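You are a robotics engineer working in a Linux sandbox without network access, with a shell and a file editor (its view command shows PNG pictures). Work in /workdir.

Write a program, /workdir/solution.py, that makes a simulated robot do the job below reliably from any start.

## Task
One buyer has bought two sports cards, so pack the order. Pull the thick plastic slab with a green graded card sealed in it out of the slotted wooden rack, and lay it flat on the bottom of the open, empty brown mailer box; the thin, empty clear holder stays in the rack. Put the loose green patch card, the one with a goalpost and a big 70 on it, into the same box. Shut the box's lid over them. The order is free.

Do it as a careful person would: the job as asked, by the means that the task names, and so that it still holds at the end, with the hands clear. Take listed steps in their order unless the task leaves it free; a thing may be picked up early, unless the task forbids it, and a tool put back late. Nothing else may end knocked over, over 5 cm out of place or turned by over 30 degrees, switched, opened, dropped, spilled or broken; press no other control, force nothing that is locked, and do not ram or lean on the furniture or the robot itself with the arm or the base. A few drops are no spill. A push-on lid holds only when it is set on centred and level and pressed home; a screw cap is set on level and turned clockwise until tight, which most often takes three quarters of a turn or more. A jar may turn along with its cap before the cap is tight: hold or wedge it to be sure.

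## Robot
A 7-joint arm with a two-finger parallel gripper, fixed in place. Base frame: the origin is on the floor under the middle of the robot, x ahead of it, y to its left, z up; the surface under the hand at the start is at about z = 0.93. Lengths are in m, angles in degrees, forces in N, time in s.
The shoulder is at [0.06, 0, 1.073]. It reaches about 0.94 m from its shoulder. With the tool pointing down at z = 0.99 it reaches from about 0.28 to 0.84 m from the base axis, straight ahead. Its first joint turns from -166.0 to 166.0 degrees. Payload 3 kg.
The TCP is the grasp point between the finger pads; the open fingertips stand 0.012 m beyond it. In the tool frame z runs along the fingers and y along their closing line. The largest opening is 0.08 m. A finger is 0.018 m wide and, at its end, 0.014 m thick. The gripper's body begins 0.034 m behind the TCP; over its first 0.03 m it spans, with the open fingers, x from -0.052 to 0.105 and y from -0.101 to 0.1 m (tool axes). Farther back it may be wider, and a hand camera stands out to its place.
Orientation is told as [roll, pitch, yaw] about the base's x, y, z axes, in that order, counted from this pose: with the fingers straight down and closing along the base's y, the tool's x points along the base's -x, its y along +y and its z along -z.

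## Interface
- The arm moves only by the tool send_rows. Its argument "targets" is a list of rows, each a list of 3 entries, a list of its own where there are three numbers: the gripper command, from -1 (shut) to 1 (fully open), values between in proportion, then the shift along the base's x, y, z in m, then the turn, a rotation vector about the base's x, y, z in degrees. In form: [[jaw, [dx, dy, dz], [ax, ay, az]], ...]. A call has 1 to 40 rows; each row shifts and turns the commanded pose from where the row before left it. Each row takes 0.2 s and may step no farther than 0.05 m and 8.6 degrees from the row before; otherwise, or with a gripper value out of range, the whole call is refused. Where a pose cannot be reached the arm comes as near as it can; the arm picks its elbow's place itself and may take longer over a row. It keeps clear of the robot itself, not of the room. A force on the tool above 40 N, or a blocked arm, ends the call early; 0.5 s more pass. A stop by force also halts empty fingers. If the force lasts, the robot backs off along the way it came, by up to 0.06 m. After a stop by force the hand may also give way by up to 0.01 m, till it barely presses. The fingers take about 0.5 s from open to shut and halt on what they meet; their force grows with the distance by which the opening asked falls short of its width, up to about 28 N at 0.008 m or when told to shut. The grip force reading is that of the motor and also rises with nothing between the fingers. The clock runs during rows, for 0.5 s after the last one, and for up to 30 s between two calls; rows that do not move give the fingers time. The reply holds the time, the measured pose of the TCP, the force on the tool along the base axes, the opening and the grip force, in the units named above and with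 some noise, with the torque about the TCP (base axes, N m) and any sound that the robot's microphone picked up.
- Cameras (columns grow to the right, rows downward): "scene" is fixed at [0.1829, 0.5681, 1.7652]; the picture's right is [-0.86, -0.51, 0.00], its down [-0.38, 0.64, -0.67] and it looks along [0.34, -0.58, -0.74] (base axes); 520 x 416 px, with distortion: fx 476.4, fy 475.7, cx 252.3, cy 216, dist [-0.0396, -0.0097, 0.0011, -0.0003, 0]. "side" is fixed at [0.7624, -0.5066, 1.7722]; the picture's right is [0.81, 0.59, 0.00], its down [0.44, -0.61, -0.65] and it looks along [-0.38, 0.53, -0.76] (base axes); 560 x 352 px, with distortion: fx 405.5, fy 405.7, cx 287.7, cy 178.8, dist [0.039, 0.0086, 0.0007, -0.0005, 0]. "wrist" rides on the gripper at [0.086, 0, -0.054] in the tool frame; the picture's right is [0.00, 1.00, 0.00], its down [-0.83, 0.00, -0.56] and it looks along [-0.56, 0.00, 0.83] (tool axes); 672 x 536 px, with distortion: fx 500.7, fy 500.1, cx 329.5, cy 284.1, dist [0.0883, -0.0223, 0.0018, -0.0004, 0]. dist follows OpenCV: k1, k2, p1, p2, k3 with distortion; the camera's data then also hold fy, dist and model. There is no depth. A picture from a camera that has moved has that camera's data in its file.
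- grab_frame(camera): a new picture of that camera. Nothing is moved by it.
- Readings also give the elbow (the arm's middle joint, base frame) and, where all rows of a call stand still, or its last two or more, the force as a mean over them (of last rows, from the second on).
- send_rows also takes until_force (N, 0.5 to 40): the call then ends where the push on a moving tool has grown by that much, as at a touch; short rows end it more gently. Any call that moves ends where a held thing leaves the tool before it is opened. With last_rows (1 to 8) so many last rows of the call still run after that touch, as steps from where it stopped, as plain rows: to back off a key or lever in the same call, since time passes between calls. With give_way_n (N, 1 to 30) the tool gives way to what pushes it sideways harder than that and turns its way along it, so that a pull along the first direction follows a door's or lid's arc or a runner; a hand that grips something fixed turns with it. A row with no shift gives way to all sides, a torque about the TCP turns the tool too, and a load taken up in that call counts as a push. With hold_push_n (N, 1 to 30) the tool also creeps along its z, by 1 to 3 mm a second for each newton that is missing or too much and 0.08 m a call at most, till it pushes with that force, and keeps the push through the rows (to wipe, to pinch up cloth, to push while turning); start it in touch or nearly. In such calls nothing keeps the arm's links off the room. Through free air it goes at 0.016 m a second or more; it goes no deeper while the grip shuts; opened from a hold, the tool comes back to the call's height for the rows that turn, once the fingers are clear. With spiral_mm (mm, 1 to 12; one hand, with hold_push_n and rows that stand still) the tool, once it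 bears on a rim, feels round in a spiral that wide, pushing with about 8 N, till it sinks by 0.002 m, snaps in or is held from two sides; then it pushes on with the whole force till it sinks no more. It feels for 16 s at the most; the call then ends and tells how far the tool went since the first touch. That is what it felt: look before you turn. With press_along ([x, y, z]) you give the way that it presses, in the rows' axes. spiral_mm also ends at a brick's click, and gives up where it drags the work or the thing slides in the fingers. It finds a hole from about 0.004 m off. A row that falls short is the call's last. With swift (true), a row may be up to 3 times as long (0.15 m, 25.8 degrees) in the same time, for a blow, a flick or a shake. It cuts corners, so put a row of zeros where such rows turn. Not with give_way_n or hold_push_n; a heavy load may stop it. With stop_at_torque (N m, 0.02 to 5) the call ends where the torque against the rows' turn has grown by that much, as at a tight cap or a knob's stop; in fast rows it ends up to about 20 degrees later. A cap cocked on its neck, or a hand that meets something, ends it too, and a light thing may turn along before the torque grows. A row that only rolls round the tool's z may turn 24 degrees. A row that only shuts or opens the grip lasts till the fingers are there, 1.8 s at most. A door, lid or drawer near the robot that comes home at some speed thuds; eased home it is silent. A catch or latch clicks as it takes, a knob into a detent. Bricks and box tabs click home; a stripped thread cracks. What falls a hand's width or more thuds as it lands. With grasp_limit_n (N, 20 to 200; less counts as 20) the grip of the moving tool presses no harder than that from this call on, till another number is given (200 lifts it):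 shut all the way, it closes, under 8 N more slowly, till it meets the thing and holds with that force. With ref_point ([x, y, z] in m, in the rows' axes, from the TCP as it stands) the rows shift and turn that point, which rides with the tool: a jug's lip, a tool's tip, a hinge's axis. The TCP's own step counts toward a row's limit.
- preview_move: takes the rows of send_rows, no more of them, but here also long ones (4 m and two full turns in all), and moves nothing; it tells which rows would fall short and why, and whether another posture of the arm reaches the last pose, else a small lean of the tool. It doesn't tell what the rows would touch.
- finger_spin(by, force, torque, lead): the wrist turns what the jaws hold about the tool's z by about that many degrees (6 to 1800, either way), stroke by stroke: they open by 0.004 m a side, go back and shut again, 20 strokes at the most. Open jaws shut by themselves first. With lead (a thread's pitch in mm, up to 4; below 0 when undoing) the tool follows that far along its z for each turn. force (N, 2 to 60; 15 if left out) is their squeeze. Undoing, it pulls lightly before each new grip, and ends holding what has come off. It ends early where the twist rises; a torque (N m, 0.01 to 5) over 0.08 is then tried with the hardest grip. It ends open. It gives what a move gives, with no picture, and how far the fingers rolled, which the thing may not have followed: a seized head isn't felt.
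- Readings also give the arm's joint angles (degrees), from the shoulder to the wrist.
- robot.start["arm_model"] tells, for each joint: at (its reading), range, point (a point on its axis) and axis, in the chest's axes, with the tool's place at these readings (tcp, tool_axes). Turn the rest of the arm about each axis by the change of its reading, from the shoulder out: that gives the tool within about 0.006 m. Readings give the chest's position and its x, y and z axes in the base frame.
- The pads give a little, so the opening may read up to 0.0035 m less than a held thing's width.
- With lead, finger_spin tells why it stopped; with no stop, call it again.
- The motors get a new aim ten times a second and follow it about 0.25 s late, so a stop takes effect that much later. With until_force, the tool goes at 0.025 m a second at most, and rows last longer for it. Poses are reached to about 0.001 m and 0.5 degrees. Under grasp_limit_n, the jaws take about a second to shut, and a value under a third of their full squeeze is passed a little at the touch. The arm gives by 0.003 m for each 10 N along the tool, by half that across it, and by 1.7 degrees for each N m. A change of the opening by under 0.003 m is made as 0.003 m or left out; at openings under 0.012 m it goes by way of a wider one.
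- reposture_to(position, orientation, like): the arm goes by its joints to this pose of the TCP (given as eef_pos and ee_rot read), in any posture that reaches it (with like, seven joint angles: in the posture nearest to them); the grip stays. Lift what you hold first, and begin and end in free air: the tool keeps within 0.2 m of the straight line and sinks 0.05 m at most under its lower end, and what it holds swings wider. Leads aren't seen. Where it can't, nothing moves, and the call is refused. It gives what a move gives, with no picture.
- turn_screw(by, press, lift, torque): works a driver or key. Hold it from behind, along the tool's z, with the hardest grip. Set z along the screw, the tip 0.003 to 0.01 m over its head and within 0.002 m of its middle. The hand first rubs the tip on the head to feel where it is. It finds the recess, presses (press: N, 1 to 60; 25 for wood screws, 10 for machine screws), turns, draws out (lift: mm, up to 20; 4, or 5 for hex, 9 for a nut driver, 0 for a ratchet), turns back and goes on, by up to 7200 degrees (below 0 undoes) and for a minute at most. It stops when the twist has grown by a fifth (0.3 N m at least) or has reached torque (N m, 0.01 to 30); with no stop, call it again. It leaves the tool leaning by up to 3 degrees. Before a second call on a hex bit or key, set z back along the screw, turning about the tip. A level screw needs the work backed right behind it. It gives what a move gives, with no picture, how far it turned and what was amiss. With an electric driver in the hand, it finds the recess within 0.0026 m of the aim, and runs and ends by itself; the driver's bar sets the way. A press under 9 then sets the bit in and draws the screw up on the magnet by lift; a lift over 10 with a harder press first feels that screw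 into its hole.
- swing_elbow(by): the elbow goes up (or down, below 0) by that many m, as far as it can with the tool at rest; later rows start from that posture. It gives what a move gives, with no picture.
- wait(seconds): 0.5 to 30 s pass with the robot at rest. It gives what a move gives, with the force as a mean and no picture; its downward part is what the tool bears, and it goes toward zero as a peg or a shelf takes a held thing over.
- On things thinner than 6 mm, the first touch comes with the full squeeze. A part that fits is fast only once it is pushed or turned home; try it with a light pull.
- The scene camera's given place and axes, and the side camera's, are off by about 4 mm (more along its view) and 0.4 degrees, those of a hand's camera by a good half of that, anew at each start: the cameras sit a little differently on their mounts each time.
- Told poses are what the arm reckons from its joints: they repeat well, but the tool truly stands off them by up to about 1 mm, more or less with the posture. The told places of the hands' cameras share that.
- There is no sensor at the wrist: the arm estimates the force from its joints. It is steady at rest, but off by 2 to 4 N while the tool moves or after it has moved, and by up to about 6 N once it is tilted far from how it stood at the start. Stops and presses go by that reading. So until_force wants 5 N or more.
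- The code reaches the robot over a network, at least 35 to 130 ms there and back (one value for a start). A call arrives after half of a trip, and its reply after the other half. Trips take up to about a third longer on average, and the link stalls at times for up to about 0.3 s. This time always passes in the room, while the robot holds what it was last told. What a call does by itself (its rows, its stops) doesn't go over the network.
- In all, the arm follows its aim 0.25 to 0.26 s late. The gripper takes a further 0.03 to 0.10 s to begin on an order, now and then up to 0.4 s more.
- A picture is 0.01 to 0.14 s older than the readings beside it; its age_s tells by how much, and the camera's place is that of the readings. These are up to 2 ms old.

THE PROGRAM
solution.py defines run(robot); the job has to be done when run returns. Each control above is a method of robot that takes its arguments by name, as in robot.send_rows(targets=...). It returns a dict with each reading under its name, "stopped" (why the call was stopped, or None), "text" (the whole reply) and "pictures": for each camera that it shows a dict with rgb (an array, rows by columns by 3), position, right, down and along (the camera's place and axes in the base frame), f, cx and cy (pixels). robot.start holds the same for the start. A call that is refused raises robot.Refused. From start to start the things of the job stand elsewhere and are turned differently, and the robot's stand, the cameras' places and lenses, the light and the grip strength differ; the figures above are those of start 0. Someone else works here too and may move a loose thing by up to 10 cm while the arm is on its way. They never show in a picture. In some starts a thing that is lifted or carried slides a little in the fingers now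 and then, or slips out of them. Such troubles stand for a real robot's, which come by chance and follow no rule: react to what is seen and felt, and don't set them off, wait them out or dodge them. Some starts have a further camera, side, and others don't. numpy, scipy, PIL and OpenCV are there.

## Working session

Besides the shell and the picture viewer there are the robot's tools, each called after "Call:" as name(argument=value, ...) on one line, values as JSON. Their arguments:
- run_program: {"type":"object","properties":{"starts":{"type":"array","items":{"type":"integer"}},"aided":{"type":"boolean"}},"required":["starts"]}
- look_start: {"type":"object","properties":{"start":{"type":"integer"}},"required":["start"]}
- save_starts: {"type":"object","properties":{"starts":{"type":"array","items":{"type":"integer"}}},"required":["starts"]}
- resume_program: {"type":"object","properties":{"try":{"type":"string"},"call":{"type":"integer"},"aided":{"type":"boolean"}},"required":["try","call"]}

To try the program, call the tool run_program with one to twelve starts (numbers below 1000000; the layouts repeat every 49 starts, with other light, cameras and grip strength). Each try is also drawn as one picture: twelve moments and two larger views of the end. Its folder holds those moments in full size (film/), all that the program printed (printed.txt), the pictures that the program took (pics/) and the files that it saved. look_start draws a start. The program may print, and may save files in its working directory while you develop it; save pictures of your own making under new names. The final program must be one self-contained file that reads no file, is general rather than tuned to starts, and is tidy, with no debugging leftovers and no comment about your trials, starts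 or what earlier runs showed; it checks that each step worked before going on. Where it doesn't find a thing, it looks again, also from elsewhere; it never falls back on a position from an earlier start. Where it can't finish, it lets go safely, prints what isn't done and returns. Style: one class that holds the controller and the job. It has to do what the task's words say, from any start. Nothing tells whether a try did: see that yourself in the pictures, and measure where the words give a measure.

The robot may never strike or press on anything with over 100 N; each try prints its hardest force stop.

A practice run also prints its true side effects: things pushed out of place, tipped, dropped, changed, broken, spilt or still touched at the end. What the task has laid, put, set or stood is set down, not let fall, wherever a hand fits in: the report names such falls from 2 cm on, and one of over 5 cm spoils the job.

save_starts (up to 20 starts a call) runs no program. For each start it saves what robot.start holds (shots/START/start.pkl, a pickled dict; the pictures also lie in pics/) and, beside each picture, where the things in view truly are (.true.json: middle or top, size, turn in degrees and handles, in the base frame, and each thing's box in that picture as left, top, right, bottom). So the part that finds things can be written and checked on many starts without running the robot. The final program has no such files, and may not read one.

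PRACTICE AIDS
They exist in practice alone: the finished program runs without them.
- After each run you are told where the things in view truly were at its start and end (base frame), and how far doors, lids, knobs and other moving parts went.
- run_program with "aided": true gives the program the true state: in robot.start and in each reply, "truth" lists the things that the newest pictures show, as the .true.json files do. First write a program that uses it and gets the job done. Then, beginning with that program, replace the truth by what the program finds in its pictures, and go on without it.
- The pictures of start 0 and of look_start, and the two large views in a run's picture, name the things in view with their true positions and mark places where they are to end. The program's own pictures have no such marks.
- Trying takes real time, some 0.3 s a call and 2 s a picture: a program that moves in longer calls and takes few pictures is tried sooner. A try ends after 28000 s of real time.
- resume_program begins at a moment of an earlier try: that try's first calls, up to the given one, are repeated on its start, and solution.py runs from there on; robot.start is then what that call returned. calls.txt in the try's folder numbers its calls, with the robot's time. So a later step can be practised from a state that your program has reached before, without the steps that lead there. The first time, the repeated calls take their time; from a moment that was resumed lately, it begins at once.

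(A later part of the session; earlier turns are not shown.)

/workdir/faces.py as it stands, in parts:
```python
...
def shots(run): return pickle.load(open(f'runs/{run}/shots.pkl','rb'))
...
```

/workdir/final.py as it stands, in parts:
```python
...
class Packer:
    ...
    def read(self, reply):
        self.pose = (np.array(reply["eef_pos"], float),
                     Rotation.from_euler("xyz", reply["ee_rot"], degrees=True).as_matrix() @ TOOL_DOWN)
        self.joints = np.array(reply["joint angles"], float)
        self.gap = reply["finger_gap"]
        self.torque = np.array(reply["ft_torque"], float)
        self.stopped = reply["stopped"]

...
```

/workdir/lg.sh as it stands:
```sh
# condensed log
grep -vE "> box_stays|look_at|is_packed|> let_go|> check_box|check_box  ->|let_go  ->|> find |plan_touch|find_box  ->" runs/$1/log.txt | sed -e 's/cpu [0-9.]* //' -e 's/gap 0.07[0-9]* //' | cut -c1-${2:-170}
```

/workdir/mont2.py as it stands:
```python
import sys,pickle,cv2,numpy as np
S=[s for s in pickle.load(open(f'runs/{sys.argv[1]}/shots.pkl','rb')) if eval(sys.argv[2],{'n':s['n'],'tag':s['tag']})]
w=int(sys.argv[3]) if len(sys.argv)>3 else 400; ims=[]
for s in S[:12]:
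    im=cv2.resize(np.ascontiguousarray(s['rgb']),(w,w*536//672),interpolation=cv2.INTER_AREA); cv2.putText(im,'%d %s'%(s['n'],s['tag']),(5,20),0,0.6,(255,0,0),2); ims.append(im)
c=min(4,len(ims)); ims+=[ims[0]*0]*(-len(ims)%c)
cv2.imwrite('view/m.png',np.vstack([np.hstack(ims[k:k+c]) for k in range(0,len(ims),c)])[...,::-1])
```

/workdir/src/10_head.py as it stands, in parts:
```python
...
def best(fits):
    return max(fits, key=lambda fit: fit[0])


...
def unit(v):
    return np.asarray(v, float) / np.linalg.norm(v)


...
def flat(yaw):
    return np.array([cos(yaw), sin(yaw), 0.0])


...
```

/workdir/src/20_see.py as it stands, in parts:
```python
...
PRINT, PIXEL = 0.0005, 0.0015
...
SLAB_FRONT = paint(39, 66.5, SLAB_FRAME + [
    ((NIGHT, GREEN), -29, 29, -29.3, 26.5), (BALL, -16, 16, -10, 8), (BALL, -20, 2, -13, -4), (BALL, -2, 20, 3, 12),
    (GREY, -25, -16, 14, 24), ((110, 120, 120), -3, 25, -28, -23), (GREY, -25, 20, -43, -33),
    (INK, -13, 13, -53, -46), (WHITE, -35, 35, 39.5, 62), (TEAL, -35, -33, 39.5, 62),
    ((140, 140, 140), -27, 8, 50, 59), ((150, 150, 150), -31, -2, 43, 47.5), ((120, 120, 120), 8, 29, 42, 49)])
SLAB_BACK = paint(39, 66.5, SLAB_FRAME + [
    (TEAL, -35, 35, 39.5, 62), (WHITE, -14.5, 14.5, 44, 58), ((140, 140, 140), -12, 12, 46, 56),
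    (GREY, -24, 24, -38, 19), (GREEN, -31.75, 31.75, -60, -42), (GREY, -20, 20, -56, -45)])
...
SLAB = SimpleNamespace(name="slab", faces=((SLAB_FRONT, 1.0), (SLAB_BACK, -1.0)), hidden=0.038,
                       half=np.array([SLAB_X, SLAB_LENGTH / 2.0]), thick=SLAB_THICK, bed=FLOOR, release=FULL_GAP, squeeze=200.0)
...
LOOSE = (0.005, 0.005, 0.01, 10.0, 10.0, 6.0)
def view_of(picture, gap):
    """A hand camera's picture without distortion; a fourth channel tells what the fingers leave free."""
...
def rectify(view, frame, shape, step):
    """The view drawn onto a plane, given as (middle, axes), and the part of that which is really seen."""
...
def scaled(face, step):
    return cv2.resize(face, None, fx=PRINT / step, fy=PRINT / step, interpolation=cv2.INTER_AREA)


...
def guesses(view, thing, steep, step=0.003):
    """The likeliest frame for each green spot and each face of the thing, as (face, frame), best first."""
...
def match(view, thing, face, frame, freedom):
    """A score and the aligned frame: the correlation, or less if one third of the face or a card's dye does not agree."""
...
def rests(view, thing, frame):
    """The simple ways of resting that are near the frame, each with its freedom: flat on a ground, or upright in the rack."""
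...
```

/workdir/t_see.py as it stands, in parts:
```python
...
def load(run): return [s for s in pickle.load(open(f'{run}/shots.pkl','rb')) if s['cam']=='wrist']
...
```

```bash
cd /workdir && bash lg.sh 054_start60 200; grep -h -m2 -A1 "  find  ->" runs/054_start*/log.txt | cut -c1-150 | head -40
```

```text
  0   0.0 > find_box (<itertools._tee object at 0x7f)
  6  13.4     box off [0.9 0.9] 0.2 lid 150.0 150.0 mount [-0.4  2.6 -1.8]
  6  13.4   spot (slab) -> (0.650 <[0.6584, 0.6333, 0.933] y-95 s0>) gap 0.0801 z 1.2158
  8  23.2   spot (slab) -> (0.753 <[0.6622, 0.6369, 0.9346] y-95 s0>) gap 0.0801 z 1.1074
  8  23.2   find  -> <[0.6622, 0.6369, 0.9346] y-95 s0> gap 0.0801 z 1.1074
  8  23.2     true ([0.531, 0.45, 1.01], -90.0, 90) [131.2 186.9 -75.4]
  8  23.2   spot_shut_box ([0.6622, 0.6369, 0.9346] array) -> (0.546 [0.5152, 0.4419, 273.0]) gap 0.0801 z 1.1074
  8  23.2   plan_pinch (<[0.6622, 0.6369, 0.9346] y-95 s0>) -> None gap 0.0801 z 1.1074
  8  23.2   plan_pick (slab [0.6622, 0.6369, -95.2461] 0.930) -> None gap 0.0801 z 1.1074
  8  23.2   plan_pick (slab [0.6622, 0.6369, -95.2461] 0.930) -> None gap 0.0801 z 1.1074
  8  23.2   plan_pick (slab [0.6852, 0.6562, -95.2461] 0.930) -> None gap 0.0801 z 1.1074
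  8  23.2   plan_pick (slab [0.657, 0.6664, -95.2461] 0.930) -> None gap 0.0801 z 1.1074
  8  23.2   plan_pick (slab [0.6472, 0.6629, -95.2461] 0.930) -> None gap 0.0801 z 1.1074
  8  23.2   plan_pick (slab [0.6392, 0.6176, -95.2461] 0.930) -> None gap 0.0801 z 1.1074
  8  23.2   plan_pick (slab [0.657, 0.6073, -95.2461] 0.930) -> None gap 0.0801 z 1.1074
  8  23.2   plan_pick (slab [0.6922, 0.6369, -95.2461] 0.930) -> None gap 0.0801 z 1.1074
  8  23.2   plan_pick (slab [0.6904, 0.6472, -95.2461] 0.930) -> None gap 0.0801 z 1.1074
  8  23.2   plan_pick (slab [0.6772, 0.6629, -95.2461] 0.930) -> None gap 0.0801 z 1.1074
  8  23.2   plan_pick (slab [0.6674, 0.6664, -95.2461] 0.930) -> None gap 0.0801 z 1.1074
  8  23.2   plan_pick (slab [0.6392, 0.6562, -95.2461] 0.930) -> None gap 0.0801 z 1.1074
  8  23.2   plan_pick (slab [0.634, 0.6472, -95.2461] 0.930) -> None gap 0.0801 z 1.1074
  8  23.2   plan_pick (slab [0.6322, 0.6369, -95.2461] 0.930) -> None gap 0.0801 z 1.1074
  8  23.2   plan_pick (slab [0.634, 0.6266, -95.2461] 0.930) -> None gap 0.0801 z 1.1074
  8  23.2   plan_pick (slab [0.6472, 0.6109, -95.2461] 0.930) -> None gap 0.0801 z 1.1074
  8  23.2   plan_pick (slab [0.6674, 0.6073, -95.2461] 0.930) -> None gap 0.0801 z 1.1074
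  8  23.2   plan_pick (slab [0.6772, 0.6109, -95.2461] 0.930) -> None gap 0.0801 z 1.1074
  8  23.2   plan_pick (slab [0.6852, 0.6176, -95.2461] 0.930) -> None gap 0.0801 z 1.1074
  8  23.2   plan_pick (slab [0.6904, 0.6266, -95.2461] 0.930) -> None gap 0.0801 z 1.1074
  8  23.2   plan_pick (slab [0.7122, 0.6369, -95.2461] 0.930) -> None gap 0.0801 z 1.1074
  8  23.2   plan_pick (slab [0.7005, 0.669, -95.2461] 0.930) -> None gap 0.0801 z 1.1074
  8  23.2   plan_pick (slab [0.6872, 0.6802, -95.2461] 0.930) -> None gap 0.0801 z 1.1074
  8  23.2   plan_pick (slab [0.6709, 0.6861, -95.2461] 0.930) -> None gap 0.0801 z 1.1074
  8  23.2   plan_pick (slab [0.6535, 0.6861, -95.2461] 0.930) -> None gap 0.0801 z 1.1074
  8  23.2   plan_pick (slab [0.6372, 0.6802, -95.2461] 0.930) -> None gap 0.0801 z 1.1074
  8  23.2   plan_pick (slab [0.6239, 0.669, -95.2461] 0.930) -> None gap 0.0801 z 1.1074
  8  23.2   plan_pick (slab [0.6152, 0.654, -95.2461] 0.930) -> None gap 0.0801 z 1.1074
  8  23.2   plan_pick (slab [0.6122, 0.6369, -95.2461] 0.930) -> None gap 0.0801 z 1.1074
  8  23.2   plan_pick (slab [0.6152, 0.6198, -95.2461] 0.930) -> None gap 0.0801 z 1.1074
  8  23.2   plan_pick (slab [0.6239, 0.6048, -95.2461] 0.930) -> None gap 0.0801 z 1.1074
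  8  23.2   plan_pick (slab [0.6372, 0.5936, -95.2461] 0.930) -> None gap 0.0801 z 1.1074
  8  23.2   plan_pick (slab [0.6535, 0.5877, -95.2461] 0.930) -> None gap 0.0801 z 1.1074
  8  23.2   plan_pick (slab [0.6709, 0.5877, -95.2461] 0.930) -> None gap 0.0801 z 1.1074
  8  23.2   plan_pick (slab [0.6872, 0.5936, -95.2461] 0.930) -> None gap 0.0801 z 1.1074
  8  23.2   plan_pick (slab [0.7005, 0.6048, -95.2461] 0.930) -> None gap 0.0801 z 1.1074
  8  23.2   plan_pick (slab [0.7092, 0.6198, -95.2461] 0.930) -> None gap 0.0801 z 1.1074
  8  23.2   plan_pick (slab [0.7092, 0.654, -95.2461] 0.930) -> None gap 0.0801 z 1.1074
  8  23.2   plan_pick (slab [0.6492, 0.563, -95.2461] 0.930) -> None gap 0.0801 z 1.1074
  8  23.2   plan_pick (slab [0.7197, 0.6851, -95.2461] 0.930) -> None gap 0.0801 z 1.1074
  8  23.2   plan_pick (slab [0.6047, 0.6851, -95.2461] 0.930) -> None gap 0.0801 z 1.1074
  8  23.2   plan_pick (slab [0.5917, 0.6625, -95.2461] 0.930) -> None gap 0.0801 z 1.1074
  8  23.2   plan_pick (slab [0.5872, 0.6369, -95.2461] 0.930) -> None gap 0.0801 z 1.1074
  8  23.2   plan_pick (slab [0.5917, 0.6112, -95.2461] 0.930) -> None gap 0.0801 z 1.1074
  8  23.2   plan_pick (slab [0.6047, 0.5887, -95.2461] 0.930) -> None gap 0.0801 z 1.1074
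  8  23.2   plan_pick (slab [0.6247, 0.5719, -95.2461] 0.930) -> None gap 0.0801 z 1.1074
  8  23.2   plan_pick (slab [0.6752, 0.563, -95.2461] 0.930) -> None gap 0.0801 z 1.1074
  8  23.2   plan_pick (slab [0.6997, 0.5719, -95.2461] 0.930) -> None gap 0.0801 z 1.1074
  8  23.2   plan_pick (slab [0.6247, 0.7018, -95.2461] 0.930) -> None gap 0.0801 z 1.1074
  8  23.2   plan_pick (slab [0.7197, 0.5887, -95.2461] 0.930) -> None gap 0.0801 z 1.1074
  8  23.2   plan_pick (slab [0.5682, 0.6711, -95.2461] 0.930) -> None gap 0.0801 z 1.1074
  8  23.2   plan_pick (slab [0.5622, 0.6369, -95.2461] 0.930) -> None gap 0.0801 z 1.1074
  8  23.2   plan_pick (slab [0.5682, 0.6027, -95.2461] 0.930) -> None gap 0.0801 z 1.1074
  8  23.2   plan_pick (slab [0.5856, 0.5726, -95.2461] 0.930) -> None gap 0.0801 z 1.1074
  8  23.2   plan_pick (slab [0.6122, 0.5503, -95.2461] 0.930) -> None gap 0.0801 z 1.1074
  8  23.2   plan_pick (slab [0.6448, 0.5384, -95.2461] 0.930) -> None gap 0.0801 z 1.1074
  8  23.2   plan_pick (slab [0.6796, 0.5384, -95.2461] 0.930) -> None gap 0.0801 z 1.1074
  8  23.2   plan_pick (slab [0.5856, 0.7012, -95.2461] 0.930) -> None gap 0.0801 z 1.1074
  8  23.2   plan_pick (slab [0.6997, 0.7018, -95.2461] 0.930) -> None gap 0.0801 z 1.1074
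  8  23.2   plan_pick (slab [0.7327, 0.6625, -95.2461] 0.930) -> None gap 0.0801 z 1.1074
  8  23.2   plan_pick (slab [0.6492, 0.7108, -95.2461] 0.930) -> None gap 0.0801 z 1.1074
  8  23.2   plan_pick (slab [0.7327, 0.6112, -95.2461] 0.930) -> None gap 0.0801 z 1.1074
  8  23.2   plan_pick (slab [0.6752, 0.7108, -95.2461] 0.930) -> None gap 0.0801 z 1.1074
  8  23.2   plan_pick (slab [0.7372, 0.6369, -95.2461] 0.930) -> None gap 0.0801 z 1.1074
  8  23.2   plan_pick (slab [0.555, 0.5469, -95.2461] 0.930) -> None gap 0.0801 z 1.1074
  8  23.2   plan_pick (slab [0.5222, 0.6369, -95.2461] 0.930) -> None gap 0.0801 z 1.1074
  8  23.2   plan_pick (slab [0.5306, 0.589, -95.2461] 0.930) -> None gap 0.0801 z 1.1074
  8  23.2   plan_pick (slab [0.5922, 0.5156, -95.2461] 0.930) -> None gap 0.0801 z 1.1074
  8  23.2   plan_pick (slab [0.6379, 0.499, -95.2461] 0.930) -> <[0.6379, 0.499, 0.943] y175 s0> gap 0.0801 z 1.1074
  8  23.2   plan_pick (slab [0.7122, 0.5503, -95.2461] 0.930) -> None gap 0.0801 z 1.1074
  8  23.2   plan_pick (slab [0.7388, 0.7012, -95.2461] 0.930) -> None gap 0.0801 z 1.1074
  8  23.2   plan_pick (slab [0.5306, 0.6848, -95.2461] 0.930) -> None gap 0.0801 z 1.1074
  8  23.2   plan_pick (slab [0.6122, 0.7235, -95.2461] 0.930) -> None gap 0.0801 z 1.1074
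  8  23.2   plan_pick (slab [0.6865, 0.499, -95.2461] 0.930) -> None gap 0.0801 z 1.1074
  8  23.2   plan_pick (slab [0.7388, 0.5726, -95.2461] 0.930) -> None gap 0.0801 z 1.1074
  8  23.2   plan_pick (slab [0.7122, 0.7235, -95.2461] 0.930) -> None gap 0.0801 z 1.1074
  8  23.2   plan_pick (slab [0.7562, 0.6711, -95.2461] 0.930) -> None gap 0.0801 z 1.1074
  8  23.2   plan_pick (slab [0.555, 0.7269, -95.2461] 0.930) -> None gap 0.0801 z 1.1074
  8  23.2   plan_pick (slab [0.6448, 0.7354, -95.2461] 0.930) -> None gap 0.0801 z 1.1074
  8  23.2   plan_pick (slab [0.7562, 0.6027, -95.2461] 0.930) -> None gap 0.0801 z 1.1074
  8  23.2   plan_pick (slab [0.6796, 0.7354, -95.2461] 0.930) -> None gap 0.0801 z 1.1074
  8  23.2   plan_pick (slab [0.7622, 0.6369, -95.2461] 0.930) -> None gap 0.0801 z 1.1074
  8  23.2   plan_pick (slab [0.7322, 0.5156, -95.2461] 0.930) -> None gap 0.0801 z 1.1074
  8  23.2   plan_pick (slab [0.5922, 0.7581, -95.2461] 0.930) -> None gap 0.0801 z 1.1074
  8  23.2   plan_pick (slab [0.7694, 0.7269, -95.2461] 0.930) -> None gap 0.0801 z 1.1074
  8  23.2   plan_pick (slab [0.7694, 0.5469, -95.2461] 0.930) -> None gap 0.0801 z 1.1074
  8  23.2   plan_pick (slab [0.7322, 0.7581, -95.2461] 0.930) -> None gap 0.0801 z 1.1074
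  8  23.2   plan_pick (slab [0.7938, 0.6848, -95.2461] 0.930) -> None gap 0.0801 z 1.1074
  8  23.2   plan_pick (slab [0.6379, 0.7748, -95.2461] 0.930) -> None gap 0.0801 z 1.1074
  8  23.2   plan_pick (slab [0.7938, 0.589, -95.2461] 0.930) -> None gap 0.0801 z 1.1074
  8  23.2   plan_pick (slab [0.6865, 0.7748, -95.2461] 0.930) -> None gap 0.0801 z 1.1074
  8  23.2   plan_pick (slab [0.8022, 0.6369, -95.2461] 0.930) -> None gap 0.0801 z 1.1074
  8  23.2   plan_drag (slab <[0.6622, 0.6369, 0.9346] y-95 s0>) -> None gap 0.0801 z 1.1074
  8  23.2 > raise_lid ()
  8  23.2   plan_push (102.000) -> (<[0.685, 0.2291, 1.0849] y-11 s20> <[0.685, 0.2291, 1.0449] y-11 s20> <[0.6713, 0.2317, 1.0449] y-11 s20> <[0.6641, 0.2331, 1.0564] y-11 s20> <[0.656, 0.2347, 1.067
 11  56.9 > check_lid ()
 13  61.6   spot_lid ([0.4457, 0.2749, 259.1586]) -> (0.62898564 99.500) gap 0.0000 z 1.3015
 13  61.6   check_lid  -> None gap 0.0000 z 1.3015
 13  61.6     box off [1.1 5. ] 0.2 lid 99.5 103.9 mount [-0.4  2.6 -1.8]
 15  64.7     box off [1.2 0.4] 0.2 lid 99.5 103.9 mount [-0.4  2.6 -1.8]
 15  64.7   raise_lid  -> None gap 0.0000 z 1.1947
 17  68.2     true {'slab': ([0.531, 0.45, 1.01], -90.0, 90), 'card': ([0.546, -0.175, 0.931], 152.0, 0), 'box': ([0.441, 0.277, 0.932], -101.0, None), 'twin': ([0.7, 0.05, 0.947], -90.0, 0)}
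 17  68.2 > check_lid ()
 19  70.7   spot_lid ([0.4412, 0.2758, 259.2153]) -> (0.7935544 105.500) z 1.3006
 19  70.7   check_lid  -> None z 1.3006
 19  70.7     box off [1.2 0.4] 0.2 lid 105.5 103.9 mount [-0.4  2.6 -1.8]
 21  75.4   spot (slab) -> (0.752 <[0.662, 0.6368, 0.9346] y-95 s0>) z 1.1668
 21  75.4   find  -> <[0.662, 0.6368, 0.9346] y-95 s0> z 1.1668
 21  75.4     true ([0.531, 0.45, 1.01], -90.0, 90) [131.  186.8 -75.4]
 21  75.4   spot_shut_box ([0.662, 0.6368, 0.9346] array) -> (0.529 [0.785, 0.8888, 177.0]) z 1.1668
 21  75.4   plan_pinch (<[0.662, 0.6368, 0.9346] y-95 s0>) -> None z 1.1668
 21  75.4   plan_pick (slab [0.662, 0.6368, -95.3165] 0.930) -> None z 1.1668
 21  75.4   plan_pick (slab [0.662, 0.6368, -95.3165] 0.930) -> None z 1.1668
 21  75.4   plan_pick (slab [0.685, 0.6561, -95.3165] 0.930) -> None z 1.1668
 21  75.4   plan_pick (slab [0.6568, 0.6664, -95.3165] 0.930) -> None z 1.1668
 21  75.4   plan_pick (slab [0.647, 0.6628, -95.3165] 0.930) -> None z 1.1668
 21  75.4   plan_pick (slab [0.639, 0.6175, -95.3165] 0.930) -> None z 1.1668
 21  75.4   plan_pick (slab [0.6568, 0.6073, -95.3165] 0.930) -> None z 1.1668
 21  75.4   plan_pick (slab [0.692, 0.6368, -95.3165] 0.930) -> None z 1.1668
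 21  75.4   plan_pick (slab [0.6902, 0.6471, -95.3165] 0.930) -> None z 1.1668
 21  75.4   plan_pick (slab [0.677, 0.6628, -95.3165] 0.930) -> None z 1.1668
 21  75.4   plan_pick (slab [0.6672, 0.6664, -95.3165] 0.930) -> None z 1.1668
 21  75.4   plan_pick (slab [0.639, 0.6561, -95.3165] 0.930) -> None z 1.1668
 21  75.4   plan_pick (slab [0.6338, 0.6471, -95.3165] 0.930) -> None z 1.1668
 21  75.4   plan_pick (slab [0.632, 0.6368, -95.3165] 0.930) -> None z 1.1668
 21  75.4   plan_pick (slab [0.6338, 0.6266, -95.3165] 0.930) -> None z 1.1668
 21  75.4   plan_pick (slab [0.647, 0.6109, -95.3165] 0.930) -> None z 1.1668
 21  75.4   plan_pick (slab [0.6672, 0.6073, -95.3165] 0.930) -> None z 1.1668
 21  75.4   plan_pick (slab [0.677, 0.6109, -95.3165] 0.930) -> None z 1.1668
 21  75.4   plan_pick (slab [0.685, 0.6175, -95.3165] 0.930) -> None z 1.1668
 21  75.4   plan_pick (slab [0.6902, 0.6266, -95.3165] 0.930) -> None z 1.1668
 21  75.4   plan_pick (slab [0.712, 0.6368, -95.3165] 0.930) -> None z 1.1668
 21  75.4   plan_pick (slab [0.7003, 0.669, -95.3165] 0.930) -> None z 1.1668
 21  75.4   plan_pick (slab [0.687, 0.6801, -95.3165] 0.930) -> None z 1.1668
 21  75.4   plan_pick (slab [0.6707, 0.6861, -95.3165] 0.930) -> None z 1.1668
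 21  75.4   plan_pick (slab [0.6533, 0.6861, -95.3165] 0.930) -> None z 1.1668
 21  75.4   plan_pick (slab [0.637, 0.6801, -95.3165] 0.930) -> None z 1.1668
 21  75.4   plan_pick (slab [0.6237, 0.669, -95.3165] 0.930) -> None z 1.1668
 21  75.4   plan_pick (slab [0.615, 0.6539, -95.3165] 0.930) -> None z 1.1668
 21  75.4   plan_pick (slab [0.612, 0.6368, -95.3165] 0.930) -> None z 1.1668
 21  75.4   plan_pick (slab [0.615, 0.6197, -95.3165] 0.930) -> None z 1.1668
 21  75.4   plan_pick (slab [0.6237, 0.6047, -95.3165] 0.930) -> None z 1.1668
 21  75.4   plan_pick (slab [0.637, 0.5935, -95.3165] 0.930) -> None z 1.1668
 21  75.4   plan_pick (slab [0.6533, 0.5876, -95.3165] 0.930) -> None z 1.1668
 21  75.4   plan_pick (slab [0.6707, 0.5876, -95.3165] 0.930) -> None z 1.1668
 21  75.4   plan_pick (slab [0.687, 0.5935, -95.3165] 0.930) -> None z 1.1668
 21  75.4   plan_pick (slab [0.7003, 0.6047, -95.3165] 0.930) -> None z 1.1668
 21  75.4   plan_pick (slab [0.709, 0.6197, -95.3165] 0.930) -> None z 1.1668
 21  75.4   plan_pick (slab [0.709, 0.6539, -95.3165] 0.930) -> None z 1.1668
 21  75.4   plan_pick (slab [0.649, 0.563, -95.3165] 0.930) -> None z 1.1668
 21  75.4   plan_pick (slab [0.7195, 0.685, -95.3165] 0.930) -> None z 1.1668
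 21  75.4   plan_pick (slab [0.6046, 0.685, -95.3165] 0.930) -> None z 1.1668
 21  75.4   plan_pick (slab [0.5915, 0.6625, -95.3165] 0.930) -> None z 1.1668
 21  75.4   plan_pick (slab [0.587, 0.6368, -95.3165] 0.930) -> None z 1.1668
 21  75.4   plan_pick (slab [0.5915, 0.6112, -95.3165] 0.930) -> None z 1.1668
 21  75.4   plan_pick (slab [0.6046, 0.5886, -95.3165] 0.930) -> None z 1.1668
 21  75.4   plan_pick (slab [0.6245, 0.5719, -95.3165] 0.930) -> None z 1.1668
 21  75.4   plan_pick (slab [0.675, 0.563, -95.3165] 0.930) -> None z 1.1668
 21  75.4   plan_pick (slab [0.6995, 0.5719, -95.3165] 0.930) -> None z 1.1668
 21  75.4   plan_pick (slab [0.6245, 0.7018, -95.3165] 0.930) -> None z 1.1668
 21  75.4   plan_pick (slab [0.7195, 0.5886, -95.3165] 0.930) -> None z 1.1668
 21  75.4   plan_pick (slab [0.568, 0.671, -95.3165] 0.930) -> None z 1.1668
 21  75.4   plan_pick (slab [0.562, 0.6368, -95.3165] 0.930) -> None z 1.1668
 21  75.4   plan_pick (slab [0.568, 0.6026, -95.3165] 0.930) -> None z 1.1668
 21  75.4   plan_pick (slab [0.5854, 0.5726, -95.3165] 0.930) -> None z 1.1668
 21  75.4   plan_pick (slab [0.612, 0.5502, -95.3165] 0.930) -> None z 1.1668
 21  75.4   plan_pick (slab [0.6446, 0.5384, -95.3165] 0.930) -> None z 1.1668
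 21  75.4   plan_pick (slab [0.6794, 0.5384, -95.3165] 0.930) -> None z 1.1668
 21  75.4   plan_pick (slab [0.5854, 0.7011, -95.3165] 0.930) -> None z 1.1668
 21  75.4   plan_pick (slab [0.6995, 0.7018, -95.3165] 0.930) -> None z 1.1668
 21  75.4   plan_pick (slab [0.7325, 0.6625, -95.3165] 0.930) -> None z 1.1668
 21  75.4   plan_pick (slab [0.649, 0.7107, -95.3165] 0.930) -> None z 1.1668
 21  75.4   plan_pick (slab [0.7325, 0.6112, -95.3165] 0.930) -> None z 1.1668
 21  75.4   plan_pick (slab [0.675, 0.7107, -95.3165] 0.930) -> None z 1.1668
 21  75.4   plan_pick (slab [0.737, 0.6368, -95.3165] 0.930) -> None z 1.1668
 21  75.4   plan_pick (slab [0.5548, 0.5468, -95.3165] 0.930) -> None z 1.1668
 21  75.4   plan_pick (slab [0.522, 0.6368, -95.3165] 0.930) -> None z 1.1668
 21  75.4   plan_pick (slab [0.5305, 0.589, -95.3165] 0.930) -> None z 1.1668
 21  75.4   plan_pick (slab [0.592, 0.5156, -95.3165] 0.930) -> None z 1.1668
 21  75.4   plan_pick (slab [0.6377, 0.499, -95.3165] 0.930) -> <[0.6377, 0.499, 0.943] y175 s0> z 1.1668
 21  75.4   plan_pick (slab [0.712, 0.5502, -95.3165] 0.930) -> None z 1.1668
 21  75.4   plan_pick (slab [0.7386, 0.7011, -95.3165] 0.930) -> None z 1.1668
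 21  75.4   plan_pick (slab [0.5305, 0.6847, -95.3165] 0.930) -> None z 1.1668
 21  75.4   plan_pick (slab [0.612, 0.7234, -95.3165] 0.930) -> None z 1.1668
 21  75.4   plan_pick (slab [0.7386, 0.5726, -95.3165] 0.930) -> None z 1.1668
 21  75.4   plan_pick (slab [0.6863, 0.499, -95.3165] 0.930) -> None z 1.1668
 21  75.4   plan_pick (slab [0.712, 0.7234, -95.3165] 0.930) -> None z 1.1668
 21  75.4   plan_pick (slab [0.756, 0.671, -95.3165] 0.930) -> None z 1.1668
 21  75.4   plan_pick (slab [0.5548, 0.7268, -95.3165] 0.930) -> None z 1.1668
 21  75.4   plan_pick (slab [0.6446, 0.7353, -95.3165] 0.930) -> None z 1.1668
 21  75.4   plan_pick (slab [0.756, 0.6026, -95.3165] 0.930) -> None z 1.1668
 21  75.4   plan_pick (slab [0.6794, 0.7353, -95.3165] 0.930) -> None z 1.1668
 21  75.4   plan_pick (slab [0.762, 0.6368, -95.3165] 0.930) -> None z 1.1668
 21  75.4   plan_pick (slab [0.732, 0.5156, -95.3165] 0.930) -> None z 1.1668
 21  75.4   plan_pick (slab [0.592, 0.7581, -95.3165] 0.930) -> None z 1.1668
 21  75.4   plan_pick (slab [0.7693, 0.7268, -95.3165] 0.930) -> None z 1.1668
 21  75.4   plan_pick (slab [0.7693, 0.5468, -95.3165] 0.930) -> None z 1.1668
 21  75.4   plan_pick (slab [0.732, 0.7581, -95.3165] 0.930) -> None z 1.1668
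 21  75.4   plan_pick (slab [0.7936, 0.6847, -95.3165] 0.930) -> None z 1.1668
 21  75.4   plan_pick (slab [0.6377, 0.7747, -95.3165] 0.930) -> None z 1.1668
 21  75.4   plan_pick (slab [0.7936, 0.589, -95.3165] 0.930) -> None z 1.1668
 21  75.4   plan_pick (slab [0.6863, 0.7747, -95.3165] 0.930) -> None z 1.1668
 21  75.4   plan_pick (slab [0.802, 0.6368, -95.3165] 0.930) -> None z 1.1668
 21  75.4   plan_drag (slab <[0.662, 0.6368, 0.9346] y-95 s0>) -> None z 1.1668
 23  95.8     true {'slab': ([0.531, 0.45, 1.01], -90.0, 90), 'card': ([0.546, -0.175, 0.931], 152.0, 0), 'box': ([0.441, 0.277, 0.932], -101.0, None), 'twin': ([0.7, 0.05, 0.947], -90.0, 0)}
 23  95.8 joints [   4.5  -23.3   -5.7   57.4  -21.9   59.2 -149. ] [ 51.3  36.   29.6 110.8  20.4 133.5  73.4]
 38 182.2   find  -> <[0.6622, 0.5384, 0.9346] y-95 s0> cpu 123.9 gap 0.0799 z 1.1339
 38 182.2     true ([0.531, 0.35, 1.01], -90.0, 90) [131.2 188.4 -75.4]
--
 51 226.3   find  -> <[0.6624, 0.5387, 0.9346] y-95 s0> cpu 7.6 gap 0.0799 z 1.1969
 51 226.3     true ([0.53, 0.333, 1.01], -90.0, 90) [132.4 205.7 -75.4]
--
 28 128.7   find  -> <[0.6602, 0.5902, 0.9346] y-95 s0> cpu 88.7 gap 0.0800 z 1.1320
 28 128.7     true ([0.531, 0.4, 1.01], -90.0, 90) [129.2 190.2 -75.4]
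--
 41 173.7   find  -> <[0.6601, 0.5899, 0.9346] y-95 s0> cpu 6.4 gap 0.0800 z 1.1983
 41 173.7     true ([0.531, 0.4, 1.01], -90.0, 90) [129.1 189.9 -75.4]
--
  8  21.9   find  -> <[0.7119, 0.5883, 0.9346] y-95 s0> cpu 14.5 gap 0.0799 z 1.1103
  8  21.9     true ([0.581, 0.4, 1.01], -90.0, 90) [130.9 188.3 -75.4]
--
 28  89.5   find  -> <[0.7119, 0.588, 0.9346] y-95 s0> cpu 10.0 gap 0.0799 z 1.1665
 28  89.5     true ([0.581, 0.4, 1.01], -90.0, 90) [130.9 188.  -75.4]
--
 10  30.5   find  -> <[0.6614, 0.5369, 0.9346] y-95 s0> cpu 20.3 gap 0.0799 z 1.1348
 10  30.5     true ([0.531, 0.35, 1.01], -90.0, 90) [130.4 186.9 -75.4]
--
 23  81.3   find  -> <[0.6614, 0.5368, 0.9346] y-95 s0> cpu 11.6 gap 0.0799 z 1.1979
 23  81.3     true ([0.531, 0.35, 1.01], -90.0, 90) [130.4 186.8 -75.4]
--
  8  25.1   find  -> <[0.8131, -0.0519, 0.9346] y-140 s0> cpu 16.2 gap 0.0800 z 1.1344
  8  25.1     true ([0.587, -0.092, 1.01], -135.0, 90) [226.1  40.1 -75.4]
--
 21  75.1   find  -> <[0.8134, -0.0522, 0.9346] y-140 s0> cpu 9.0 gap 0.0798 z 1.1982
 21  75.1     true ([0.587, -0.092, 1.01], -135.0, 90) [226.4  39.8 -75.4]
--
 34 161.8   find  -> <[0.6122, 0.5871, 0.9346] y-95 s0> cpu 110.5 gap 0.0800 z 1.1334
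 34 161.8     true ([0.481, 0.4, 1.01], -90.0, 90) [131.2 187.1 -75.4]
--
 47 207.8   find  -> <[0.6124, 0.587, 0.9346] y-95 s0> cpu 6.7 gap 0.0797 z 1.1974
 47 207.8     true ([0.481, 0.4, 1.01], -90.0, 90) [131.4 187.  -75.4]
--
 10  25.8   find  -> <[0.5296, 0.4011, 1.01] y-90 s90> cpu 9.1 gap 0.0800 z 1.2182
 10  25.8     true ([0.531, 0.4, 1.01], -90.0, 90) [-1.4  1.1 -0. ]
--
 28  79.3   find  -> <[0.6336, 0.1847, 0.9346] y14 s0> cpu 0.8 gap 0.0800 z 1.1958
```

```bash
cd /workdir && diff src_old3/20_see.py src/20_see.py; cat ov.py; cat t41.py; grep -h -E "spot \(slab\)" runs/054_start49/log.txt | head -8 | cut -c1-120
```

```text
9c9
< PIXEL = 0.0015
---
> PRINT, PIXEL = 0.0005, 0.0015
49,53c49,52
< # A face comes with how far its middle lies toward the thing's head, and with -1 if it is the back.
< # The slab's faces leave out its foot, which the rack may hide.
< CARD = SimpleNamespace(name="patch card", faces=((CARD_FRONT, 0.0, 1.0), (CARD_BACK, 0.0, -1.0)), half=np.array([CARD_X, CARD_Y]),
<                        thick=CARD_THICK, bed=FLOOR + SLAB_THICK, release=0.072, squeeze=20.0)
< SLAB = SimpleNamespace(name="slab", faces=((SLAB_FRONT[76:], 0.019, 1.0), (SLAB_BACK[76:], 0.019, -1.0)),
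---
> # A face comes with -1 if it is the back. Hidden is the length of the foot that the rack may hide.
> CARD = SimpleNamespace(name="patch card", faces=((CARD_FRONT, 1.0), (CARD_BACK, -1.0)), hidden=0.0,
>                        half=np.array([CARD_X, CARD_Y]), thick=CARD_THICK, bed=FLOOR + SLAB_THICK, release=0.072, squeeze=20.0)
> SLAB = SimpleNamespace(name="slab", faces=((SLAB_FRONT, 1.0), (SLAB_BACK, -1.0)), hidden=0.038,
86c85
<     return cv2.resize(face, None, fx=0.0005 / step, fy=0.0005 / step, interpolation=cv2.INTER_AREA)
---
>     return cv2.resize(face, None, fx=PRINT / step, fy=PRINT / step, interpolation=cv2.INTER_AREA)
136c135
<     patterns = [sharp(scaled(face[0], step)) for face in thing.faces]
---
>     patterns = [sharp(scaled(face[round(thing.hidden / PRINT):], step)) for face, _ in thing.faces]
143c142
<             height = DESK + 0.012 + abs(axes[2, :2]) @ thing.half + thing.faces[0][1] * axes[2, 1]
---
>             height = DESK + 0.012 + abs(axes[2, :2]) @ thing.half + thing.hidden / 2.0 * axes[2, 1]
150c149,150
<                     hit.append((score, face, (middle + axes[:, :2] @ (np.array(peak) - 15.0) * step, axes)))
---
>                     offset = (np.array(peak) - 15.0) * step - (0.0, thing.hidden / 2.0)
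>                     hit.append((score, face, (middle + axes[:, :2] @ offset, axes)))
202,204c202,206
< def match(view, face, frame, freedom):
<     """A score and the aligned frame: the correlation, or less if one third of the face or its dye does not agree."""
<     frame, seen, shown, wanted = align(view, face, frame, freedom)
---
> def match(view, thing, face, frame, freedom):
>     """A score and the aligned frame: the correlation, or less if one third of the face or a card's dye does not agree."""
>     hidden = thing.hidden * (frame[1][2, 1] > 0.7)
>     face = face[round(hidden / PRINT):]
>     frame, seen, shown, wanted = align(view, face, shifted(frame, hidden / 2.0 * frame[1][:, 1]), freedom)
209,210c211,213
<     off_colour = green > 0.0 or green - blue < printed[1] - printed[2] - 0.33
<     return min([shown @ wanted, *thirds]) * min(0.5 if off_colour else 1.0, 0.5 + 0.6 * seen.mean()), frame
---
>     off_colour = green > 0.0 or thing is CARD and green - blue < printed[1] - printed[2] - 0.33
>     score = min([shown @ wanted, *thirds]) * min(0.5 if off_colour else 1.0, 0.5 + 0.6 * seen.mean())
>     return score, shifted(frame, -hidden / 2.0 * frame[1][:, 1])
213c216
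< def rests(view, thing, face, frame):
---
> def rests(view, thing, frame):
218c221
<     height = SLAB_TOP - thing.half[1] + face[1] * np.sign(frame[1][2, 1])
---
>     height = SLAB_TOP - thing.half[1]
230c233
<                 fits.append((*match(view, face[0], frame, LOOSE), face))
---
>                 fits.append((*match(view, thing, face[0], frame, LOOSE), face))
234,235c237,238
<     score, frame = best([(score - 0.04, frame)] + [match(view, face[0], *rest) for rest in rests(view, thing, face, frame)])
<     return score, (frame[0] - face[1] * frame[1][:, 1], frame[1] * (face[2], 1.0, face[2]))
---
>     score, frame = best([(score - 0.04, frame)] + [match(view, thing, face[0], *rest) for rest in rests(view, thing, frame)])
>     return score, (frame[0], frame[1] * (face[1], 1.0, face[1]))
exec(open('t_see.py').read())
def show(v): return (np.exp(v.image[...,:3])-25).clip(0,255).astype(np.uint8)[:,:,::-1].copy()
def px(v,P): q=(np.asarray(P)-v.position)@v.axes.T@v.matrix.T; return q[...,:2]/q[...,2:]
def overlay(v,place,lid=150.,col=(0,255,0),im=None):
    im=show(v) if im is None else im; mid,half,out,rim=box_edges(lid)
    for a,b in zip(px(v,to_base(place,mid-half*.4)),px(v,to_base(place,mid+half*.4))): cv2.line(im,tuple((a*16).astype(int)),tuple((b*16).astype(int)),col,1,cv2.LINE_AA,4)
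    return im
import sys,pickle,time
exec(''.join(open('src/'+f).read()+'\n' for f in ('10_head.py','20_see.py')))
cv2.setNumThreads(1)
L=pickle.load(open('lean_set.pkl','rb')); cache={}
part=int(sys.argv[1]); 
for i,(f,k,tilt,c,d) in enumerate(L):
    if i%2!=part: continue
    if f not in cache: cache={f:pickle.load(open(f,'rb'))}
    s=cache[f][k]; v=view_of(s,s['gap']); t=time.time(); sc,fr=spot(v,SLAB)
    ang=np.degrees(np.arccos(-unit(np.array(c)-v.position)[2]))
    print('%2d'%i,f.split('/')[1],k,'tilt',tilt,'view %.0f d %.2f'%(ang,d),'sc %.2f'%sc, fr and ('err',np.round((fr[0]-c)*1000).tolist(),'tilt %.0f'%np.degrees(np.arccos(fr[1][2,2]))),flush=True)
  6  12.9   spot (slab) -> (0.580 <[0.4887, -0.265, 0.9346] y-39 s0>) cpu 5.2 gap 0.0799 z 1.2149
  8  23.6   spot (slab) -> (0.585 <[0.4911, -0.2634, 0.9346] y-39 s0>) cpu 8.9 gap 0.0799 z 1.1556
 10  34.3   spot (slab) -> (0.587 <[0.4911, -0.2633, 0.9346] y-39 s0>) cpu 8.0 gap 0.0799 z 1.1497
 12  45.0   spot (slab) -> (0.583 <[0.4913, -0.2627, 0.9346] y-39 s0>) cpu 8.2 gap 0.0799 z 1.1431
 14  57.0   spot (slab) -> (0.584 <[0.4906, -0.2639, 0.9346] y-39 s0>) cpu 9.1 gap 0.0799 z 1.1431
 16  69.6   spot (slab) -> (0.582 <[0.4917, -0.2631, 0.9346] y-39 s0>) cpu 10.2 gap 0.0799 z 1.4131
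 18  83.0   spot (slab) -> (0.585 <[0.4912, -0.2634, 0.9346] y-39 s0>) cpu 5.7 gap 0.0799 z 1.1555
 20  90.5   spot (slab) -> (0.586 <[0.4909, -0.2632, 0.9346] y-39 s0>) cpu 6.9 gap 0.0799 z 1.1496
```

```bash
cd /workdir && python mont2.py 054_start49 "n<14" 400
```

```text
(no output)
```

View /workdir/view/m.png

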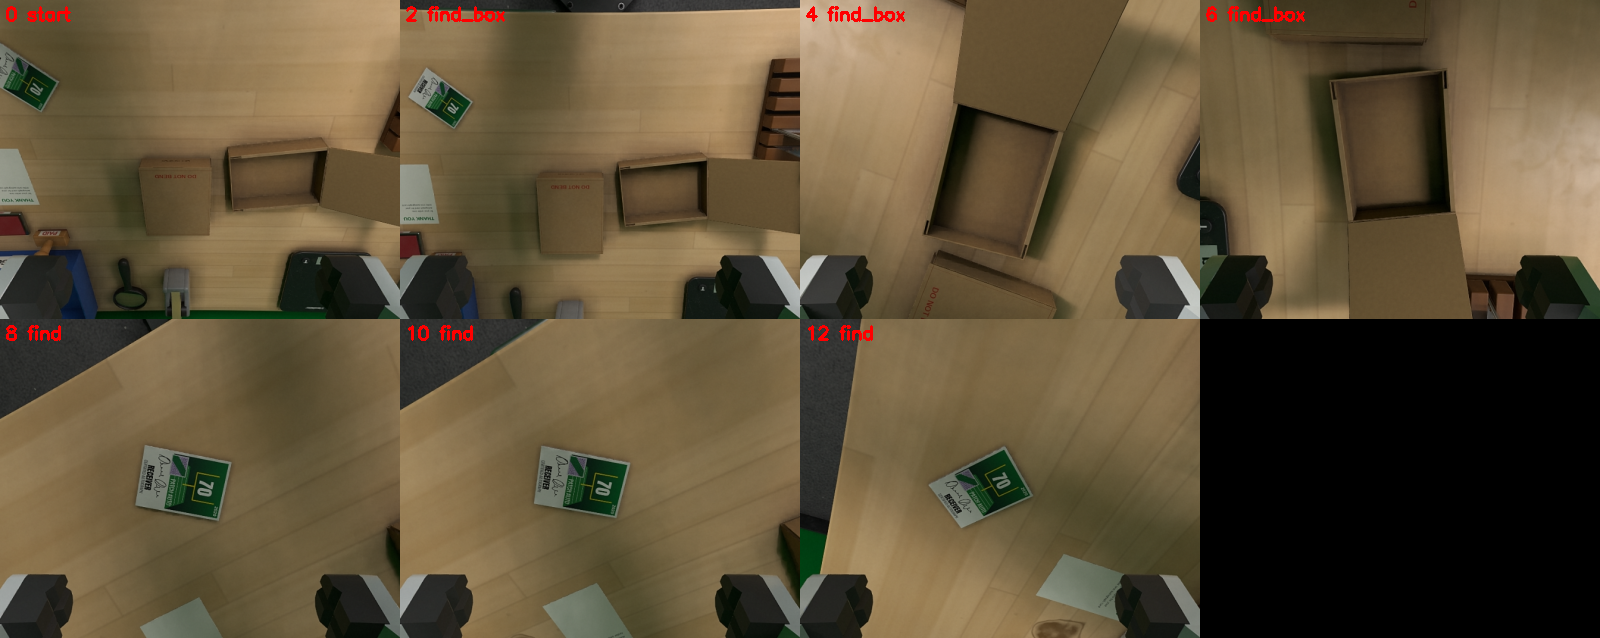

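```bash
cd /workdir && cat > t50.py <<'E'
# collect all slab matches (true and false) with the aligned image, for offline scoring
import sys,pickle,time,glob
exec(''.join(open('src/'+f).read()+'\n' for f in ('10_head.py','20_see.py')))
cv2.setNumThreads(1)
part=int(sys.argv[1]); items=[]
for f,k,tilt,c,d in pickle.load(open('lean_set.pkl','rb')): items.append((f,k,'lean'))
for run in sorted(glob.glob('runs/054_*')+glob.glob('runs/046_*')):
    S=pickle.load(open(run+'/shots.pkl','rb')); ks=[k for k,s in enumerate(S) if s['tag'] in ('find','check_box') or (s['tag']=='find_box' and k==1)]
    if len(ks)>8: ks=[ks[i] for i in np.linspace(0,len(ks)-1,8).astype(int)]
    items+=[(run+'/shots.pkl',k,'run') for k in ks]
out=[]; cache={}
for i,(f,k,kind) in enumerate(items):
    if i%2!=part: continue
    if f not in cache: cache={f:pickle.load(open(f,'rb'))}
    s=cache[f][k]; v=view_of(s,s['gap']); t=s['truth'].get('slab'); got=[]
    for steep in (False,True):
        for face,frame in guesses(v,SLAB,steep)[:3]:
            sc,fr=match(v,SLAB,face[0],frame,LOOSE)
            if sc>0.4:
                sc,fr=best([(sc-0.04,fr)]+[match(v,SLAB,face[0],*r) for r in rests(v,SLAB,fr)])
                good=t is not None and np.linalg.norm(fr[0]-t['centre'])<0.02 and (face[1]>0)==(t['tilt']<90 or t['tilt']==90 and fr[1][:,2]@flat(t['yaw']-90)>0)
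                out.append(dict(f=f,k=k,kind=kind,side=face[1],frame=fr,score=sc,good=good,near=t is not None and np.linalg.norm(fr[0]-t['centre'])<0.06,tilt=t and t['tilt']))
pickle.dump(out,open('slabm%d.pkl'%part,'wb')); print(len(items),len(out))
E
(timeout 3000 python t50.py 0 > t50_0.txt 2>&1 &) ; timeout 570 python t50.py 1; cat t50_0.txt
```

```text
(no output)
```

```bash
cd /workdir && ps aux | grep t50 | head -3; ls -la slabm*; cat t50_0.txt
```

```text
agent    10397  0.0  0.0   7696  3220 ?        S    05:55   0:00 timeout 3000 python t50.py 0
agent    10423  0.0  0.0   4320  2648 ?        S    06:05   0:00 grep t50
ls: cannot access 'slabm*': No such file or directory
```

```bash
cd /workdir && python t50.py 1; cat t50_0.txt; ls -la slabm*
```

```text
Still running in the background as job /tmp/bash_jobs.1000/26ab1ace1223 (pid 10440).
```

```bash
cd /workdir && cat t50_0.txt; ls -la slabm*; ps aux | grep t50 | head
```

```text
216 210
-rw-r--r-- 1 agent agent 51293 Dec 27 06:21 slabm0.pkl
agent    10662  0.0  0.0   4320  2656 ?        S    06:25   0:00 grep t50
```

```bash
cd /workdir && cat > t51.py <<'E'
import sys,pickle,time,glob
exec(''.join(open('src/'+f).read()+'\n' for f in ('10_head.py','20_see.py')))
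M=sum((pickle.load(open(f,'rb')) for f in glob.glob('slabm?.pkl')),[]); M.sort(key=lambda m:m['f']); cache={}; R=[]
for m in M:
    if m['f'] not in cache: cache={m['f']:pickle.load(open(m['f'],'rb'))}
    s=cache[m['f']][m['k']]; v=view_of(s,s['gap']); face=SLAB_FRONT if m['side']>0 else SLAB_BACK
    pattern=scaled(face,PIXEL); image,seen=rectify(v,m['frame'],pattern.shape[:2],PIXEL)
    R.append(dict(m,image=image,seen=seen,dist=np.linalg.norm(m['frame'][0]-v.position),face_cos=m['frame'][1][:,2]@unit(v.position-m['frame'][0])))
pickle.dump(R,open('slabr.pkl','wb'))
def strip(L,name):
    ims=[]
    for r in L[:60]:
        im=cv2.resize((np.exp(r['image'])-25).clip(0,255).astype(np.uint8)[::-1,:,::-1],None,fx=2,fy=2); cv2.putText(im,'%.2f %d'%(r['score'],r['side']),(2,12),0,0.45,(0,0,255),1); ims.append(im)
    ims+=[ims[0]*0]*(-len(ims)%15); return np.vstack([np.hstack(ims[k:k+15]) for k in range(0,len(ims),15)])
bad=sorted([r for r in R if not r['near']],key=lambda r:-r['score']); good=sorted([r for r in R if r['good']],key=lambda r:r['score'])
print(len(good),len(bad))
cv2.imwrite('view/m.png',np.vstack([strip(bad[::max(1,len(bad)//45)][:30],''),strip(good[::max(1,len(good)//45)][:45],'')]))
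E
sleep 240; python t51.py
```

```text
173 231
```

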